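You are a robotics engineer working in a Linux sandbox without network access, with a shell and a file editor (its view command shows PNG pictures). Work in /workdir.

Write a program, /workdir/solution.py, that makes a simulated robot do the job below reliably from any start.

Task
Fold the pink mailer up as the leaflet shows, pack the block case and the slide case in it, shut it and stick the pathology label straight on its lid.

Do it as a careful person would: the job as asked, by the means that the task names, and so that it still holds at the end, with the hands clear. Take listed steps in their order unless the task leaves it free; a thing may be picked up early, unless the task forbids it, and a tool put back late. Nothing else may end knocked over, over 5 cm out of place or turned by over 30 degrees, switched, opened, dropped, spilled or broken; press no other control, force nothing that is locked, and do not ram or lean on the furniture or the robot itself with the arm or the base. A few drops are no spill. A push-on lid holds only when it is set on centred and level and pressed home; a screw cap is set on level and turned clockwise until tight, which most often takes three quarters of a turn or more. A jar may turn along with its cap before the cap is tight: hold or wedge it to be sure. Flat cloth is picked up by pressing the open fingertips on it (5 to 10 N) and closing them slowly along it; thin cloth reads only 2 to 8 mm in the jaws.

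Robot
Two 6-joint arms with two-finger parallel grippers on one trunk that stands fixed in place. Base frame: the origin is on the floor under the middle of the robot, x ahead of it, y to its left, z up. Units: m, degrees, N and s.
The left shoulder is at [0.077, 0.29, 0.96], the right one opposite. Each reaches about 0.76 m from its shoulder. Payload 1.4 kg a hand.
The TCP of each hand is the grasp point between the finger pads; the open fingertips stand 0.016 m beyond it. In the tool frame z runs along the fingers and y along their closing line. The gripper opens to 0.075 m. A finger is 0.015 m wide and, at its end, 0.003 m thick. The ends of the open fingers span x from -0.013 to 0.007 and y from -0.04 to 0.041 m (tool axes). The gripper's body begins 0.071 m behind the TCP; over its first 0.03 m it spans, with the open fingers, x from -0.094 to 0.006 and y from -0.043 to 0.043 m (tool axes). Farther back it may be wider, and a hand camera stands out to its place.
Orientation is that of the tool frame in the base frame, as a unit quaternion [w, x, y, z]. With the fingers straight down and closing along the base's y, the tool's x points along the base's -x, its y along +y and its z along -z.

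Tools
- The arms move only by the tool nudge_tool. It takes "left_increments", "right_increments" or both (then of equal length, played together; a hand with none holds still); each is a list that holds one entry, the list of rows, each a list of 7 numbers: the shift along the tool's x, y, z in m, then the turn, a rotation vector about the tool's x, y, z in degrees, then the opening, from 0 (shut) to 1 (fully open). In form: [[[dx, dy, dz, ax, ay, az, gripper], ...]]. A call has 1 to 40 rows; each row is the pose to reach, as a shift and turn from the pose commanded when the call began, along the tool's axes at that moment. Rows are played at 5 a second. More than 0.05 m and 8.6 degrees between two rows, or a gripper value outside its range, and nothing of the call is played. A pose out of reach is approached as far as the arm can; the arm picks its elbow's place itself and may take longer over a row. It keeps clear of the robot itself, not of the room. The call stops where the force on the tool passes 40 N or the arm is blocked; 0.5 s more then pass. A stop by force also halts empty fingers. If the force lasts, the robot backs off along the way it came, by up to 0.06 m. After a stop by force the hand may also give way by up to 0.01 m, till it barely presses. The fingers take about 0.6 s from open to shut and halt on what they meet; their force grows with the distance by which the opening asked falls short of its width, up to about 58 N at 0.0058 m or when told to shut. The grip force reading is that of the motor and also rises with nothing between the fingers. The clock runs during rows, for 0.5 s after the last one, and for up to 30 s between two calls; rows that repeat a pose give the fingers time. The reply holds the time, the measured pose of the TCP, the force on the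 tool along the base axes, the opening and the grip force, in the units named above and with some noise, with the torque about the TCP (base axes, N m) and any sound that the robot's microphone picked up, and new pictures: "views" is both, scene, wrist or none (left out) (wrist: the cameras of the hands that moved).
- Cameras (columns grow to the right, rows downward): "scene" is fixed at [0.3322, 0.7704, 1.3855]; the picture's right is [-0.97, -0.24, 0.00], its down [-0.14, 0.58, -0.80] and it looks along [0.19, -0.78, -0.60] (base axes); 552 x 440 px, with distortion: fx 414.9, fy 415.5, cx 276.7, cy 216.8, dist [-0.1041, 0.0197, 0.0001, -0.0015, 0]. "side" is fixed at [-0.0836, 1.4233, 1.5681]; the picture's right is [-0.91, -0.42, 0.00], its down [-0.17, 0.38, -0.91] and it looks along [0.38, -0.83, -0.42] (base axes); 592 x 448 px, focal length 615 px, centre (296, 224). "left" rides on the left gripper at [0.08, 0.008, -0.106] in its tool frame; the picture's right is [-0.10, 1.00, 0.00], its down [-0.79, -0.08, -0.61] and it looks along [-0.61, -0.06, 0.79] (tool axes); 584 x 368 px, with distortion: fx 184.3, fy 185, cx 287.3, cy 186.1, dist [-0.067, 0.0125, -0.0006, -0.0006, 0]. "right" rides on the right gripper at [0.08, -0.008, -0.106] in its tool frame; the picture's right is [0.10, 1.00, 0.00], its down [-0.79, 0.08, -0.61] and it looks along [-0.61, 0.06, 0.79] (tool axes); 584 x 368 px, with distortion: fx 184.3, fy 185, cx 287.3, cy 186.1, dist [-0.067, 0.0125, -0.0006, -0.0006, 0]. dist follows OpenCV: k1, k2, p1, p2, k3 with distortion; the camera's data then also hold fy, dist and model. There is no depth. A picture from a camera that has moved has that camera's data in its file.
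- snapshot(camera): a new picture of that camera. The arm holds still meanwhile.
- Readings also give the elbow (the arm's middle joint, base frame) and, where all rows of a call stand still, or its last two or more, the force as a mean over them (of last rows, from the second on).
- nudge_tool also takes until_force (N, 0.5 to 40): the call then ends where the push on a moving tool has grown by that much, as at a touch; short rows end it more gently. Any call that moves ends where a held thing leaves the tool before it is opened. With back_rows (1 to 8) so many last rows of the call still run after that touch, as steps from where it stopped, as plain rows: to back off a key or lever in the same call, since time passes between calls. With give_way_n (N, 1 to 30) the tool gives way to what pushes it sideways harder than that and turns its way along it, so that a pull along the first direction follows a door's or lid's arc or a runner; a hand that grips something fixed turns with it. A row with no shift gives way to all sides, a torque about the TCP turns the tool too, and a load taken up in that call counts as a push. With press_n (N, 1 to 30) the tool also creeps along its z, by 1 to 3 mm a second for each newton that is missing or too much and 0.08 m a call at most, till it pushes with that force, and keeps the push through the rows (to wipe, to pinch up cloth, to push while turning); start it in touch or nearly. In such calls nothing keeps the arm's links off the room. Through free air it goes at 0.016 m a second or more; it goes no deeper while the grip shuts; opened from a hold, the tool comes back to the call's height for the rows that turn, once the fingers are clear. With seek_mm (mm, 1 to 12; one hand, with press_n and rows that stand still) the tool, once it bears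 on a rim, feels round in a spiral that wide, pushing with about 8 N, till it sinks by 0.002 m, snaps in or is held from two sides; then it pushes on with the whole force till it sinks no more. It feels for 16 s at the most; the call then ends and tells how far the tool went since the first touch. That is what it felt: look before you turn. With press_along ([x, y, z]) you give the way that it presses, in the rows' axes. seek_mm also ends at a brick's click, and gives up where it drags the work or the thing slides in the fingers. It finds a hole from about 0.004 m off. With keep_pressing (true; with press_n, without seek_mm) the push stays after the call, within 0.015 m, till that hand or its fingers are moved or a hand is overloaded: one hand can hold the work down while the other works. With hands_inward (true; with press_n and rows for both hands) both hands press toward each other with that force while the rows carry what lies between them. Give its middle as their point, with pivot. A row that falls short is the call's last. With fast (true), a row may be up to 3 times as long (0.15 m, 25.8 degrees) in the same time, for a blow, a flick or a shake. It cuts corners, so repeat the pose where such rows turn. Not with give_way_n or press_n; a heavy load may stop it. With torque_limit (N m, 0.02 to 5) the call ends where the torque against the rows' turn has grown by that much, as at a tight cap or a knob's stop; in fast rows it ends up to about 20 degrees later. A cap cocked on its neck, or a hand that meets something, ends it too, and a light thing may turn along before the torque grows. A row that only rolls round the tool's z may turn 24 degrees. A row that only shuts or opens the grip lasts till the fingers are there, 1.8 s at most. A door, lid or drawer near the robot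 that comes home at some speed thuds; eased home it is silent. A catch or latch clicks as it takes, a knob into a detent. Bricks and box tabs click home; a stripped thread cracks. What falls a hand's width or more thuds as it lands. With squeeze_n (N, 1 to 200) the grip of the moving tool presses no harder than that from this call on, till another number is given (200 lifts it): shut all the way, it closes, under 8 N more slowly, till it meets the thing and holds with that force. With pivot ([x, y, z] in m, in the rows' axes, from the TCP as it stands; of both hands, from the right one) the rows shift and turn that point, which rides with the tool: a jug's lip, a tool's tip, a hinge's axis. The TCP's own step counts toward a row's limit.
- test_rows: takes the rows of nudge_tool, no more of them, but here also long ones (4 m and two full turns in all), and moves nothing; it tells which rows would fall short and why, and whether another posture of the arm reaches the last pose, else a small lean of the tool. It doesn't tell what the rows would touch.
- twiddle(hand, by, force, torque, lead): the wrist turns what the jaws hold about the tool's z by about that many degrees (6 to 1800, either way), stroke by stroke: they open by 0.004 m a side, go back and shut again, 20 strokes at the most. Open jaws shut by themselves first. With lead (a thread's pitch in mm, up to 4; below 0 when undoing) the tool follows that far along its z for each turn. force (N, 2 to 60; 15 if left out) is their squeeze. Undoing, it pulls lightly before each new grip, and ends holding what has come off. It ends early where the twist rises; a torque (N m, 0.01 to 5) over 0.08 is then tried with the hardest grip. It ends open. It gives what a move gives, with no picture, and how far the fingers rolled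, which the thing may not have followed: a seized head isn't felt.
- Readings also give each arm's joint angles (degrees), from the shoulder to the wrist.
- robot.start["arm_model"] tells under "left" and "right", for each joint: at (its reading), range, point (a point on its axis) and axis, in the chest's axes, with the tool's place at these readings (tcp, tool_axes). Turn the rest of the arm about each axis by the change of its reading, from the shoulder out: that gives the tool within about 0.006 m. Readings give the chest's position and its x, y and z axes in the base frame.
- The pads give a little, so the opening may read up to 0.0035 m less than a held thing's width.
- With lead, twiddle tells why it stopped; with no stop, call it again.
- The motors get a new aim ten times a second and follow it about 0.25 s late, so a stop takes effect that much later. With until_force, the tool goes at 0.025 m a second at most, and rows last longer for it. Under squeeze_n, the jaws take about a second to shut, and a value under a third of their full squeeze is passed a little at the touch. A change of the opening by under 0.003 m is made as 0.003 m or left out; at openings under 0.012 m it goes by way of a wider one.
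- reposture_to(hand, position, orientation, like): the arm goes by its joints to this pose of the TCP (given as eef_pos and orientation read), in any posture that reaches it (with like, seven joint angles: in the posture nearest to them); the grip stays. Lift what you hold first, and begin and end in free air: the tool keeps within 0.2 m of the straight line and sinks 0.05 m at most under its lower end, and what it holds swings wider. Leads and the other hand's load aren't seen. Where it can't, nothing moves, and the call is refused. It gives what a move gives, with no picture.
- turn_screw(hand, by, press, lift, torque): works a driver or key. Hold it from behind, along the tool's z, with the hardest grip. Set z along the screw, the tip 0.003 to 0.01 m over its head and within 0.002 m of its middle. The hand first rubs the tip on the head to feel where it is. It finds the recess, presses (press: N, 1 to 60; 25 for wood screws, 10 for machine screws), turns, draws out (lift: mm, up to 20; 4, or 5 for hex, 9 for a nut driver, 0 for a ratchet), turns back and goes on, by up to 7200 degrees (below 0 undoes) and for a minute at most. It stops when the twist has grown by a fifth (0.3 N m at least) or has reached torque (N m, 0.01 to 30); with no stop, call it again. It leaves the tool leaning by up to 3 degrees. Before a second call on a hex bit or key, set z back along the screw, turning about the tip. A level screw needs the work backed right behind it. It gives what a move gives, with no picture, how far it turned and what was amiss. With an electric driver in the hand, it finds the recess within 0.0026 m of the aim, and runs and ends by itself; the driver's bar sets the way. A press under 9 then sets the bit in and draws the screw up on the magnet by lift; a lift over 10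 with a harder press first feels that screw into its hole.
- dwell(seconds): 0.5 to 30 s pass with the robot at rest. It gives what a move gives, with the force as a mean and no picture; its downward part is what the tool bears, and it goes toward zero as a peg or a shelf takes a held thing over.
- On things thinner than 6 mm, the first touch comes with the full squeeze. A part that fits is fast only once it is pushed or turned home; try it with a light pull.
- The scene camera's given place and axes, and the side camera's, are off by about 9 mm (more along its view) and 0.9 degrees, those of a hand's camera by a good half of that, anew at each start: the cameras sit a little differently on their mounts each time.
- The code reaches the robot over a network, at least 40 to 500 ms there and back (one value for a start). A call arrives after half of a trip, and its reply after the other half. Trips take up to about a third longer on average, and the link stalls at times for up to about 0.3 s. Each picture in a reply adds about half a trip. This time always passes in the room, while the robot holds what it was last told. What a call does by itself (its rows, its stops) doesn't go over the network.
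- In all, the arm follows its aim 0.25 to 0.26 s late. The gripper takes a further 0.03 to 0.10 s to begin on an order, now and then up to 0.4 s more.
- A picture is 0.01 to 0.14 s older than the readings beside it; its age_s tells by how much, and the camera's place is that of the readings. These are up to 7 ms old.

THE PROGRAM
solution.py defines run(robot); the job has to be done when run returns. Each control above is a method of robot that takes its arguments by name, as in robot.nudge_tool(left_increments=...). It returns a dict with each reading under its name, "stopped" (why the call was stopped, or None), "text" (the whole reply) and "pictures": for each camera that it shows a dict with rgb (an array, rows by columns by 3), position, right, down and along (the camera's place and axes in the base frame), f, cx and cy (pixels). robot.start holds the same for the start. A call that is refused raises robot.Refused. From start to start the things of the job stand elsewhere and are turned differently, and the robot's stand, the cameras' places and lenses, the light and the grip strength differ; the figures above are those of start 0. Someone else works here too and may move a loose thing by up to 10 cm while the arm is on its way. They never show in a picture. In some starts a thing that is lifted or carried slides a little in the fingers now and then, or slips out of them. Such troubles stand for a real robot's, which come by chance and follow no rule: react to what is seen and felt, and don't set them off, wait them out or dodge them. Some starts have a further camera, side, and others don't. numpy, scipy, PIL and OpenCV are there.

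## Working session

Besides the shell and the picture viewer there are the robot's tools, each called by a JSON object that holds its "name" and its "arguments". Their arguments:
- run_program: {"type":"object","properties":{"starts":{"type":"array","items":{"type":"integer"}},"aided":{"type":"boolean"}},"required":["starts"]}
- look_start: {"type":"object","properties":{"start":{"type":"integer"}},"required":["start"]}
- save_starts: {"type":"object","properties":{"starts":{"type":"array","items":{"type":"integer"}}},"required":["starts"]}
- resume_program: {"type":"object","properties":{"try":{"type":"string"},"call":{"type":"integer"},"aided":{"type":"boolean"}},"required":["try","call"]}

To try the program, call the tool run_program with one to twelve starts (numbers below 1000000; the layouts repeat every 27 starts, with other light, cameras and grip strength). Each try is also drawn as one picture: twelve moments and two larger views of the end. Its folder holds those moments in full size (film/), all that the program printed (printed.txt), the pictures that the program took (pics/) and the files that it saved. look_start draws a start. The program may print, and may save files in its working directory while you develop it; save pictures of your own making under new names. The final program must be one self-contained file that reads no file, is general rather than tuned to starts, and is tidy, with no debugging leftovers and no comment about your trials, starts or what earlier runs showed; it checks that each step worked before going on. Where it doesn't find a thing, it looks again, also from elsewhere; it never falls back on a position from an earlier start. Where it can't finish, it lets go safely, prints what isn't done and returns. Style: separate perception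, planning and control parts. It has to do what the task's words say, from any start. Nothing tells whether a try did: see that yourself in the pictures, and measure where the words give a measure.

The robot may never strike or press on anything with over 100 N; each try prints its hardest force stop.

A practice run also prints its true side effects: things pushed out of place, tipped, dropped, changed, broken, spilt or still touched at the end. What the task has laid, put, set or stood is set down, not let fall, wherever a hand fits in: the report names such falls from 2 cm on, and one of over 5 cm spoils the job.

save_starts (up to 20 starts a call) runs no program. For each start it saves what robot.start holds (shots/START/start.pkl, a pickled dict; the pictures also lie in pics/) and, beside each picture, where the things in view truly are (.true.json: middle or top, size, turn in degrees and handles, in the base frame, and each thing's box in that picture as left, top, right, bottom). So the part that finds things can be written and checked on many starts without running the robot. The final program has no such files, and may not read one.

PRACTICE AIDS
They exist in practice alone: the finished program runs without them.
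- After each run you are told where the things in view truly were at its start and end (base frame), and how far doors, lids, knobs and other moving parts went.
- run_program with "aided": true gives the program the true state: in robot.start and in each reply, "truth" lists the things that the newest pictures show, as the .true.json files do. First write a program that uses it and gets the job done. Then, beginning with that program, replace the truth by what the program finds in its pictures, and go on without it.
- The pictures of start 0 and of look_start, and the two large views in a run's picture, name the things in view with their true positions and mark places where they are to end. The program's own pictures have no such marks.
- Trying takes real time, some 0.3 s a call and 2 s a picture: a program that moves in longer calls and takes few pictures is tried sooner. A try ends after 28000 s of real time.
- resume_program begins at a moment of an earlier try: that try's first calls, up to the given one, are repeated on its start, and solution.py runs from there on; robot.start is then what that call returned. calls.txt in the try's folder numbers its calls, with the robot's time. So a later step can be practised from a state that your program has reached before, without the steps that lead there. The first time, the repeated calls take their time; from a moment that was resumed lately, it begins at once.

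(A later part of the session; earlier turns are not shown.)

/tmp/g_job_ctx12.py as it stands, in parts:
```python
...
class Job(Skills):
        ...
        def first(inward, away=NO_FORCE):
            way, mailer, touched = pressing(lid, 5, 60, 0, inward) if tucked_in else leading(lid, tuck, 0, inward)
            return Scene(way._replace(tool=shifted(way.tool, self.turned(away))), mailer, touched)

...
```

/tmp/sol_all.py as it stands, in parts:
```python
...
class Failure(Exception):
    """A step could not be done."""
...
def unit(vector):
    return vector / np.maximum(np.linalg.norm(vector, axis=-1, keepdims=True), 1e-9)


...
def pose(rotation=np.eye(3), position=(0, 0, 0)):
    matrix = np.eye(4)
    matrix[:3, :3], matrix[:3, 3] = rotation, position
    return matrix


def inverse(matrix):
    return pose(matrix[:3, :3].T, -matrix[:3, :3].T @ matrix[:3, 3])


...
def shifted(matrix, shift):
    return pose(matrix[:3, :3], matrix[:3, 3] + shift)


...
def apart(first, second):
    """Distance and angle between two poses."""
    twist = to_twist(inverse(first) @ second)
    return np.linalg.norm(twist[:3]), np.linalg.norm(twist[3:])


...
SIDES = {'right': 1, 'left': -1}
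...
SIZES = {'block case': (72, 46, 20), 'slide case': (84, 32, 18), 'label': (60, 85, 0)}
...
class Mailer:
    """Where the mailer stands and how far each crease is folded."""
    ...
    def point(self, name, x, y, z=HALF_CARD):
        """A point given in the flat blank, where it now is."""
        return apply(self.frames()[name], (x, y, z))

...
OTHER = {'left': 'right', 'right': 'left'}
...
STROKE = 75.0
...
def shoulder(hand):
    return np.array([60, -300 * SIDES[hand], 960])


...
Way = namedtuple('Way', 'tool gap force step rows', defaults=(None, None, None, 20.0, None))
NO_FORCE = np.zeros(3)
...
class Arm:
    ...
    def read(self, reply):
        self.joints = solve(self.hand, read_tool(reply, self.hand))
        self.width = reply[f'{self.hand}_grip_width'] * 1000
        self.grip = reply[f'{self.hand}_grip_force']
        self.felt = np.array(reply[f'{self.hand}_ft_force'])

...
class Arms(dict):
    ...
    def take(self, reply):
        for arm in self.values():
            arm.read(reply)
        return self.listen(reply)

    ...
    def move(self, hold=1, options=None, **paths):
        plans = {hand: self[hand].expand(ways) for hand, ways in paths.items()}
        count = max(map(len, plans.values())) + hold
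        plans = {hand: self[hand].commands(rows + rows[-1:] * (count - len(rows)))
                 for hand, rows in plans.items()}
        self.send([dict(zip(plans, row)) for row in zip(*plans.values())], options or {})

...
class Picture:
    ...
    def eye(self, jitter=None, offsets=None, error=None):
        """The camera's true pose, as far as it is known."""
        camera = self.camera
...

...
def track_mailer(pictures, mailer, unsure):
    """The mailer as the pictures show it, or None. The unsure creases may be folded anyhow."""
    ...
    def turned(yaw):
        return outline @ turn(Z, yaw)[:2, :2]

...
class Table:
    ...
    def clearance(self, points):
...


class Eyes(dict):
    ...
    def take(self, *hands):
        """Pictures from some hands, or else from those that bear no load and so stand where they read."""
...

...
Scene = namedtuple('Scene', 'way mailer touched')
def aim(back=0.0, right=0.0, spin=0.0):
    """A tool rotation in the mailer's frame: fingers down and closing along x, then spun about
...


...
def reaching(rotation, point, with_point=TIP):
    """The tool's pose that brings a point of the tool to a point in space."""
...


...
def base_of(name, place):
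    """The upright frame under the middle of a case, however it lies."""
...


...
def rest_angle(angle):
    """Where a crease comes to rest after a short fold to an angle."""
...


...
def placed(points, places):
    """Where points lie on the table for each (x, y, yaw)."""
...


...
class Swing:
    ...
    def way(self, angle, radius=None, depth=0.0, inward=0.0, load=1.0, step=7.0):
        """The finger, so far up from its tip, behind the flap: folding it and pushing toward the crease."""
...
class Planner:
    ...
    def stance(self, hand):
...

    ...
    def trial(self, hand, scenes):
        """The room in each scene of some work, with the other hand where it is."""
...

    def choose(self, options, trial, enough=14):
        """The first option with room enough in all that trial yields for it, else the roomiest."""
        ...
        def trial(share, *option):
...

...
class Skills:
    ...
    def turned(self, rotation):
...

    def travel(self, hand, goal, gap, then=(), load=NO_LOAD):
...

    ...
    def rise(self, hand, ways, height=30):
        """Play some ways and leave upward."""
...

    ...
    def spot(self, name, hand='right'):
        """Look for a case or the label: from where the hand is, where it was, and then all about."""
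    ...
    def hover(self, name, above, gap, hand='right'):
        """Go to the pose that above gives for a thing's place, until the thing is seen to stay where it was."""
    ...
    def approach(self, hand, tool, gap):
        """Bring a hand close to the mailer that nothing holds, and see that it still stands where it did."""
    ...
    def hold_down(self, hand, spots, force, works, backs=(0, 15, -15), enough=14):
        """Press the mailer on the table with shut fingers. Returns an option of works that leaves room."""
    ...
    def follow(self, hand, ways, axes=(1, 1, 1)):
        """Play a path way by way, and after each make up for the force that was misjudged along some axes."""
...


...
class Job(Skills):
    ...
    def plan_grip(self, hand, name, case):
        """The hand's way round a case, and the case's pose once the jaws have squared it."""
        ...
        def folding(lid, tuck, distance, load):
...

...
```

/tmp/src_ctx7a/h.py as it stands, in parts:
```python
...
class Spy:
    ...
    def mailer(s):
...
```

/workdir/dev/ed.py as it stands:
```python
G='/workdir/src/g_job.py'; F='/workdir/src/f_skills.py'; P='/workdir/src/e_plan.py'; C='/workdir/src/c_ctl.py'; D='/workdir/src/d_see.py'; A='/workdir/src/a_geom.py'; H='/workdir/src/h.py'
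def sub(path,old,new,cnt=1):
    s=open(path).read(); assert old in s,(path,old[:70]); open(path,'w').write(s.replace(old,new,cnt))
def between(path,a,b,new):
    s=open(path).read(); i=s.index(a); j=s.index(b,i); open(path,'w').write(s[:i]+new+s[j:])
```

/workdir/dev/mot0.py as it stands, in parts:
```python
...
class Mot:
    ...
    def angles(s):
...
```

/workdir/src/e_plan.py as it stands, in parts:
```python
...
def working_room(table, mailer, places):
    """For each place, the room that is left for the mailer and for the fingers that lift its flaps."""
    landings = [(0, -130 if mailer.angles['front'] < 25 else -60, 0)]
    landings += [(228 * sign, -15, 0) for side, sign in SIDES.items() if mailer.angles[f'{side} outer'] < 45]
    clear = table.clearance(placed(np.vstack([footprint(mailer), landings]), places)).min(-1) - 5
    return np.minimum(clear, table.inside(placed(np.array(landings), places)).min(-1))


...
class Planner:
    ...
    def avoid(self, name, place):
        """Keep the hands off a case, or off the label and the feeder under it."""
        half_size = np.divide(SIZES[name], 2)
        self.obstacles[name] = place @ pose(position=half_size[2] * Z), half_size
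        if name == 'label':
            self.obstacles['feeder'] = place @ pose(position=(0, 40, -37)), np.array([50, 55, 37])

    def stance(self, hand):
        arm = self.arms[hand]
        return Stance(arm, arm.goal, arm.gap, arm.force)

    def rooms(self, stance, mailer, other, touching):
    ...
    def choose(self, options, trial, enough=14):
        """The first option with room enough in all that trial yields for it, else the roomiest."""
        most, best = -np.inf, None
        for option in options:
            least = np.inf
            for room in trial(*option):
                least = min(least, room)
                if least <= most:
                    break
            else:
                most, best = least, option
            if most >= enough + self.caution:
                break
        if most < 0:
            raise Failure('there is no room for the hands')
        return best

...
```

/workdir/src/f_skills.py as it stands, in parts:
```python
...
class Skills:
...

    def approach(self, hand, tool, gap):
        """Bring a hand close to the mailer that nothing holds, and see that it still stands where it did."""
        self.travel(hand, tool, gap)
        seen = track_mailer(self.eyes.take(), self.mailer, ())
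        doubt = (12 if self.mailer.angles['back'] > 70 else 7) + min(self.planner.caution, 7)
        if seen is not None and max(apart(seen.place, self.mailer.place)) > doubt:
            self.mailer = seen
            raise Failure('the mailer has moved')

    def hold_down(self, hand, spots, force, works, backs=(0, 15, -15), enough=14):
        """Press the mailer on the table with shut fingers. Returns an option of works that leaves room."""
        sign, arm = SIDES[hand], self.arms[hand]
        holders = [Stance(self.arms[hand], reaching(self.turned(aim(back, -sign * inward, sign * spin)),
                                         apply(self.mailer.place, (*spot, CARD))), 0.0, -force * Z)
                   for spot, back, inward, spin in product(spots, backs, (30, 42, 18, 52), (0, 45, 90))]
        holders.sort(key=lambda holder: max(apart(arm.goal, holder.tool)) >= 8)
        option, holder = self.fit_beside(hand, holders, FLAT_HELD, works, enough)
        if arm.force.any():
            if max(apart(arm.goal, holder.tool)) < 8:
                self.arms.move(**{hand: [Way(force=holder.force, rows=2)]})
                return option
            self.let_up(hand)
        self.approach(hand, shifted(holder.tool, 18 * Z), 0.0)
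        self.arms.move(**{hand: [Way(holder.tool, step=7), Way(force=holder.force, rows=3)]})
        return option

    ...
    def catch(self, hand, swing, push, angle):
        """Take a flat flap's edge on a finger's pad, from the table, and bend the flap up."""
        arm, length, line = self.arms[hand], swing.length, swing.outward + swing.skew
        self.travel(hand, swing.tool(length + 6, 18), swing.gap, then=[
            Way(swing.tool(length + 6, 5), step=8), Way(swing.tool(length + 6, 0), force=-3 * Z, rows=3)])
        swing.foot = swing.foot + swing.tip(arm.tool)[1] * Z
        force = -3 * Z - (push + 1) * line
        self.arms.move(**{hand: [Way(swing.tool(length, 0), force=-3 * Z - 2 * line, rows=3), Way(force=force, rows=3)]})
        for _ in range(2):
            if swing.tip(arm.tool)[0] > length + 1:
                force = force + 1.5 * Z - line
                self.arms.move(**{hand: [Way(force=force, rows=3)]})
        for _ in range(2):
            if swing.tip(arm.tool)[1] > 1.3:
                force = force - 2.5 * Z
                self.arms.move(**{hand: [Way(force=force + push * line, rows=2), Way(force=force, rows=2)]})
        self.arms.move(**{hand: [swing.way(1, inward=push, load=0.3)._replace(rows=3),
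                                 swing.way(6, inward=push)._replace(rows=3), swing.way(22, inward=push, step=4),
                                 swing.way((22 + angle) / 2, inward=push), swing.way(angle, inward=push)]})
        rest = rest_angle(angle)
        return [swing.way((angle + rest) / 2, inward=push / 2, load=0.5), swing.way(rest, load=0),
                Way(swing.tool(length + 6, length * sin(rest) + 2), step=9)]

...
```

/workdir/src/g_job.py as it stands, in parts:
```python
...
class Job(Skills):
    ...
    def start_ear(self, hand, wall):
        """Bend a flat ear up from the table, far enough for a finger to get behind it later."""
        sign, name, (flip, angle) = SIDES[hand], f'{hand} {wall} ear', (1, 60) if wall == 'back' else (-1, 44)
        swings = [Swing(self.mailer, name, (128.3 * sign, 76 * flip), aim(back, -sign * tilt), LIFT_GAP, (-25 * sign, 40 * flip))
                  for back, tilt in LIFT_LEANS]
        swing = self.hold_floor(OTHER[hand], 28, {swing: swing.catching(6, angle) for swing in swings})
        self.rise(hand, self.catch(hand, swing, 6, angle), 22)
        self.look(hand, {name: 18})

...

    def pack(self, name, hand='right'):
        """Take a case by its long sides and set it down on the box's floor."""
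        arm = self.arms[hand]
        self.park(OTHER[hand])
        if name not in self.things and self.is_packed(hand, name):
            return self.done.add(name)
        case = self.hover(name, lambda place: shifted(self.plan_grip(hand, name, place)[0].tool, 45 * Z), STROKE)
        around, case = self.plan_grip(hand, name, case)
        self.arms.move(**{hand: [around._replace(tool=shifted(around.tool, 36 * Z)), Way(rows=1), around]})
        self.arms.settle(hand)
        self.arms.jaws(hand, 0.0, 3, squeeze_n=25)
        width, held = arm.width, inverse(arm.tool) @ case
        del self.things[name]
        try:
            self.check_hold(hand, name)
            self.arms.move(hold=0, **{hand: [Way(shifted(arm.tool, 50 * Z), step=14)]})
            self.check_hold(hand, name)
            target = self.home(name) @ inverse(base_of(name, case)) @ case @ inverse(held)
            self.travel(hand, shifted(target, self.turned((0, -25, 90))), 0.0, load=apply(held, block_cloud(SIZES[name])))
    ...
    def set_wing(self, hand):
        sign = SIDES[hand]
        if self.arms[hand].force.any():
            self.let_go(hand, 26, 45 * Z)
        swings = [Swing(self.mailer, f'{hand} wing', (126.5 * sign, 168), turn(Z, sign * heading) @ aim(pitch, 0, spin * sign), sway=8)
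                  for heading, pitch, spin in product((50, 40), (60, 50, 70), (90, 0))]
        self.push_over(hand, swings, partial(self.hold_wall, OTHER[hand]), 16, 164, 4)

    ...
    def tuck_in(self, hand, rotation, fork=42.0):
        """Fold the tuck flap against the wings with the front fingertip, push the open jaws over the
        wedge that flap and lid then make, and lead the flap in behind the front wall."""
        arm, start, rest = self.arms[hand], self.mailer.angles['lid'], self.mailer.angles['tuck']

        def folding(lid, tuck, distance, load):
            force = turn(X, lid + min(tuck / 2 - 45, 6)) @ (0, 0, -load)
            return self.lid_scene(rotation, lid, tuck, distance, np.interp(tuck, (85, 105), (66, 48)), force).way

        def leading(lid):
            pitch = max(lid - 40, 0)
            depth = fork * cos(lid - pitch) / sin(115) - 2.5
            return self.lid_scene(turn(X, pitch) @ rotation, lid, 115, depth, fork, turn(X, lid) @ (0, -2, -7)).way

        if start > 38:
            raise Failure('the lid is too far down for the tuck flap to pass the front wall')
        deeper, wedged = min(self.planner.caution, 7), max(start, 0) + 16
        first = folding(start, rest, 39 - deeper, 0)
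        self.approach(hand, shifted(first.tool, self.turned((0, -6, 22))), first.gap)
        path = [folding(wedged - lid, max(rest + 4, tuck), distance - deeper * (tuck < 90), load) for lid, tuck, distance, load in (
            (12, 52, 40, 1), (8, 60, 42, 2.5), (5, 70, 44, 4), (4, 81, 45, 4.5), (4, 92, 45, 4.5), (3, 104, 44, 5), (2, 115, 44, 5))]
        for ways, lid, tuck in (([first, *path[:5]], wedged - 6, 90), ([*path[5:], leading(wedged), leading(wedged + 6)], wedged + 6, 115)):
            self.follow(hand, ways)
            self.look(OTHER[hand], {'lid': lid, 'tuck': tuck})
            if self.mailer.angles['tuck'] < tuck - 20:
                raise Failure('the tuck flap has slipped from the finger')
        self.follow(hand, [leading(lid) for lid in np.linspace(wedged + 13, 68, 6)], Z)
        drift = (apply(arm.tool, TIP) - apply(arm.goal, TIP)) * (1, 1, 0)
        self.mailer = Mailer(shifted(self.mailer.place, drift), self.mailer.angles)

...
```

```bash
cd /workdir && cat > /tmp/e5.py <<'EOF'
exec(open('/workdir/dev/ed.py').read())
# catch: closed loop
between(F,'''        self.arms.move(**{hand: [swing.way(1, inward=push, load=0.3)._replace(rows=3),''','''        rest = rest_angle(angle)
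        return [swing.way((angle + rest)''','''        self.arms.move(hold=0, **{hand: [swing.way(a, inward=push, load=load)._replace(rows=3) for a, load in ((1, 0.3), (6, 1))]})
        self.follow(hand, [swing.way(a, inward=push, step=step) for a, step in ((14, 4), (22, 4), ((22 + angle) / 2, 6), (angle, 7))], Z)
''')
sub(G,"(1, 60) if wall == 'back'","(1, 56) if wall == 'back'")
# landings
sub(P,'''    clear = table.clearance(placed(np.vstack([footprint''','''    landings += [(140 * sign, 76, 0) for side, sign in SIDES.items() if mailer.angles[f'{side} back ear'] < 10]
    clear = table.clearance(placed(np.vstack([footprint''')
# label obstacle
between(P,'''        half_size = np.divide(SIZES[name], 2)
        self.obstacles''','''    def stance(self''','''        if name == 'label':
            self.obstacles['label'] = place @ pose(position=-15 * Z), np.divide(SIZES[name], 2) + (6, 6, 20)
            self.obstacles['feeder'] = place @ pose(position=(0, 40, -37)), np.array([50, 55, 37])
        else:
            self.obstacles[name] = place @ pose(position=SIZES[name][2] / 2 * Z), np.divide(SIZES[name], 2)

''')
# approach returns the mailer as this hand sees it
between(F,'''    def approach(self''','''    def hold_down(''','''    def approach(self, hand, tool, gap):
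        """Bring a hand close to the mailer that nothing holds, and see that it still stands where it did.

        Returns the mailer as it stands to this hand."""
        self.travel(hand, tool, gap)
        pictures = self.eyes.take()
        seen = track_mailer(pictures, self.mailer, ()) or self.mailer
        doubt = (12 if self.mailer.angles['back'] > 70 else 7) + min(self.planner.caution, 7)
        if max(apart(seen.place, self.mailer.place)) > doubt:
            self.mailer = seen
            raise Failure('the mailer has moved')
        own, = (picture for picture in pictures if picture.hand == hand)
        return Mailer(own.eye(np.zeros(6)) @ inverse(own.eye()) @ seen.place, seen.angles)

''')
between(G,'''        deeper, wedged = min(''','''        for ways, lid, tuck in''','''        first, wedged = folding(start, rest, 43, 0), max(start, 0) + 16
        seen = self.approach(hand, shifted(first.tool, self.turned((0, 8, 22))), first.gap)
        behind = (seen.point('tuck', 0, 260) - self.mailer.point('tuck', 0, 260)) @ self.turned(Y)
        self.mailer = Mailer(shifted(self.mailer.place, self.turned(np.clip(behind, -8, 8) * Y)), self.mailer.angles)
        path = [folding(start, rest, 43, 0)] + [
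            folding(wedged - lid, max(rest + 4, tuck), distance, load) for lid, tuck, distance, load in (
                (12, 52, 45, 1), (8, 60, 47, 2.5), (5, 70, 48, 4), (5, 81, 48, 4.2), (4, 92, 47, 4.2), (3, 104, 45, 4.7), (2, 115, 44, 4.7))]
''')
sub(G,"(([first, *path[:5]], wedged - 6, 90), ([*path[5:],","((path[:6], wedged - 6, 90), ([*path[6:],")
sub(G,"partial(self.hold_wall, OTHER[hand]), 16, 164, 4)","partial(self.hold_wall, OTHER[hand]), 23, 164, 4)")
# draw_near
sub(G,'''    def pack(self, name''','''    def draw_near(self, hand, name):
        """Hook the shut fingers behind a case that cannot be taken where it lies, and pull it toward the arm."""
        foot = base_of(name, self.things[name])
        outward = unit((foot[:3, 3] - shoulder(hand)) * (1, 1, 0))
        rim = 0.5 / max(abs(outward @ foot[:3, :2]) / SIZES[name][:2])
        heading, behind = np.column_stack([np.cross(outward, Z), outward, Z]), foot[:3, 3] + (rim + 15) * outward + 10 * Z
        self.planner.obstacles.pop(name, None)
        tool, = self.planner.choose([(reaching(heading @ aim(lean, 0, 90), behind),) for lean in (40, 50, 58)], lambda tool: (
            self.planner.trial(hand, [Scene(Way(shifted(tool, shift), 0.0, NO_FORCE), self.mailer, ()) for shift in (22 * Z, -80 * outward)])))
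        self.travel(hand, shifted(tool, 25 * Z - 50 * outward), 0.0, then=[Way(shifted(tool, 22 * Z), step=10), Way(tool, step=8)])
        self.rise(hand, [Way(force=-2 * Z, rows=1), Way(shifted(tool, -80 * outward), step=8), Way(rows=1)], 60)
        self.spot(name)

    def pack(self, name''')
sub(G,'''        case = self.hover(name, lambda place: shifted(self.plan_grip(hand, name, place)[0].tool, 45 * Z), STROKE)
''','''        try:
            case = self.hover(name, lambda place: shifted(self.plan_grip(hand, name, place)[0].tool, 45 * Z), STROKE)
        except NoRoom:
            return self.draw_near(hand, name)
''')
sub(P,"raise Failure('there is no room for the hands')","raise NoRoom('there is no room for the hands')")
EOF
python3 /tmp/e5.py; grep -n -A3 "class Failure" src/*.py
```

```text
src/a_geom.py:26:class Failure(Exception):
src/a_geom.py-27-    """A step could not be done."""
src/a_geom.py-28-
src/a_geom.py-29-
```

```bash
cd /workdir && ls && wc -l src/*.py && sed -n 1,40p src/a_geom.py && cat mk && cat dev/m1.py
```

```text
__pycache__
bak
dev
mk
pics
runs
shots
solution.py
src
src_ctx7
start0
v
   208 src/a_geom.py
   139 src/b_kin.py
   191 src/c_ctl.py
   533 src/d_see.py
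   361 src/e_plan.py
   285 src/f_skills.py
   629 src/g_job.py
   150 src/h.py
  2496 total
"""Fold a mailer, pack two cases in it, shut it and label it.

Lengths are in mm and angles in degrees; metres occur only where the robot is spoken to.
The mailer's frame has x to its right, y toward its lid and z up from the table.
"""
import re
from collections import Counter, namedtuple
from contextlib import suppress
from functools import partial
from itertools import chain, islice, permutations, product

import cv2
import numpy as np
from scipy.ndimage import distance_transform_edt
from scipy.spatial import cKDTree
from scipy.spatial.transform import Rotation
from scipy.stats import siegelslopes

# ----------------------------------------------------------------------------------------------
# Geometry
# ----------------------------------------------------------------------------------------------

X, Y, Z = np.eye(3)


class Failure(Exception):
    """A step could not be done."""


def sin(angle):
    return np.sin(np.radians(angle))


def cos(angle):
    return np.cos(np.radians(angle))


def unit(vector):
    return vector / np.maximum(np.linalg.norm(vector, axis=-1, keepdims=True), 1e-9)

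#!/bin/bash
# ./mk main.py : builds solution.py from the modules, the harness and a main
cd /workdir; cat src/[a-g]_*.py src/h.py $1 > solution.py; python3 -m py_compile solution.py
TWEAK={'peek':['catch','bend','push_over','straighten','set_front_ear','raise_back','roll_over','lock_side','shift_box','pack','start_tuck','shut_lid','tuck_in','follow','lay_label','take_label'],'cams':['scene']}
```

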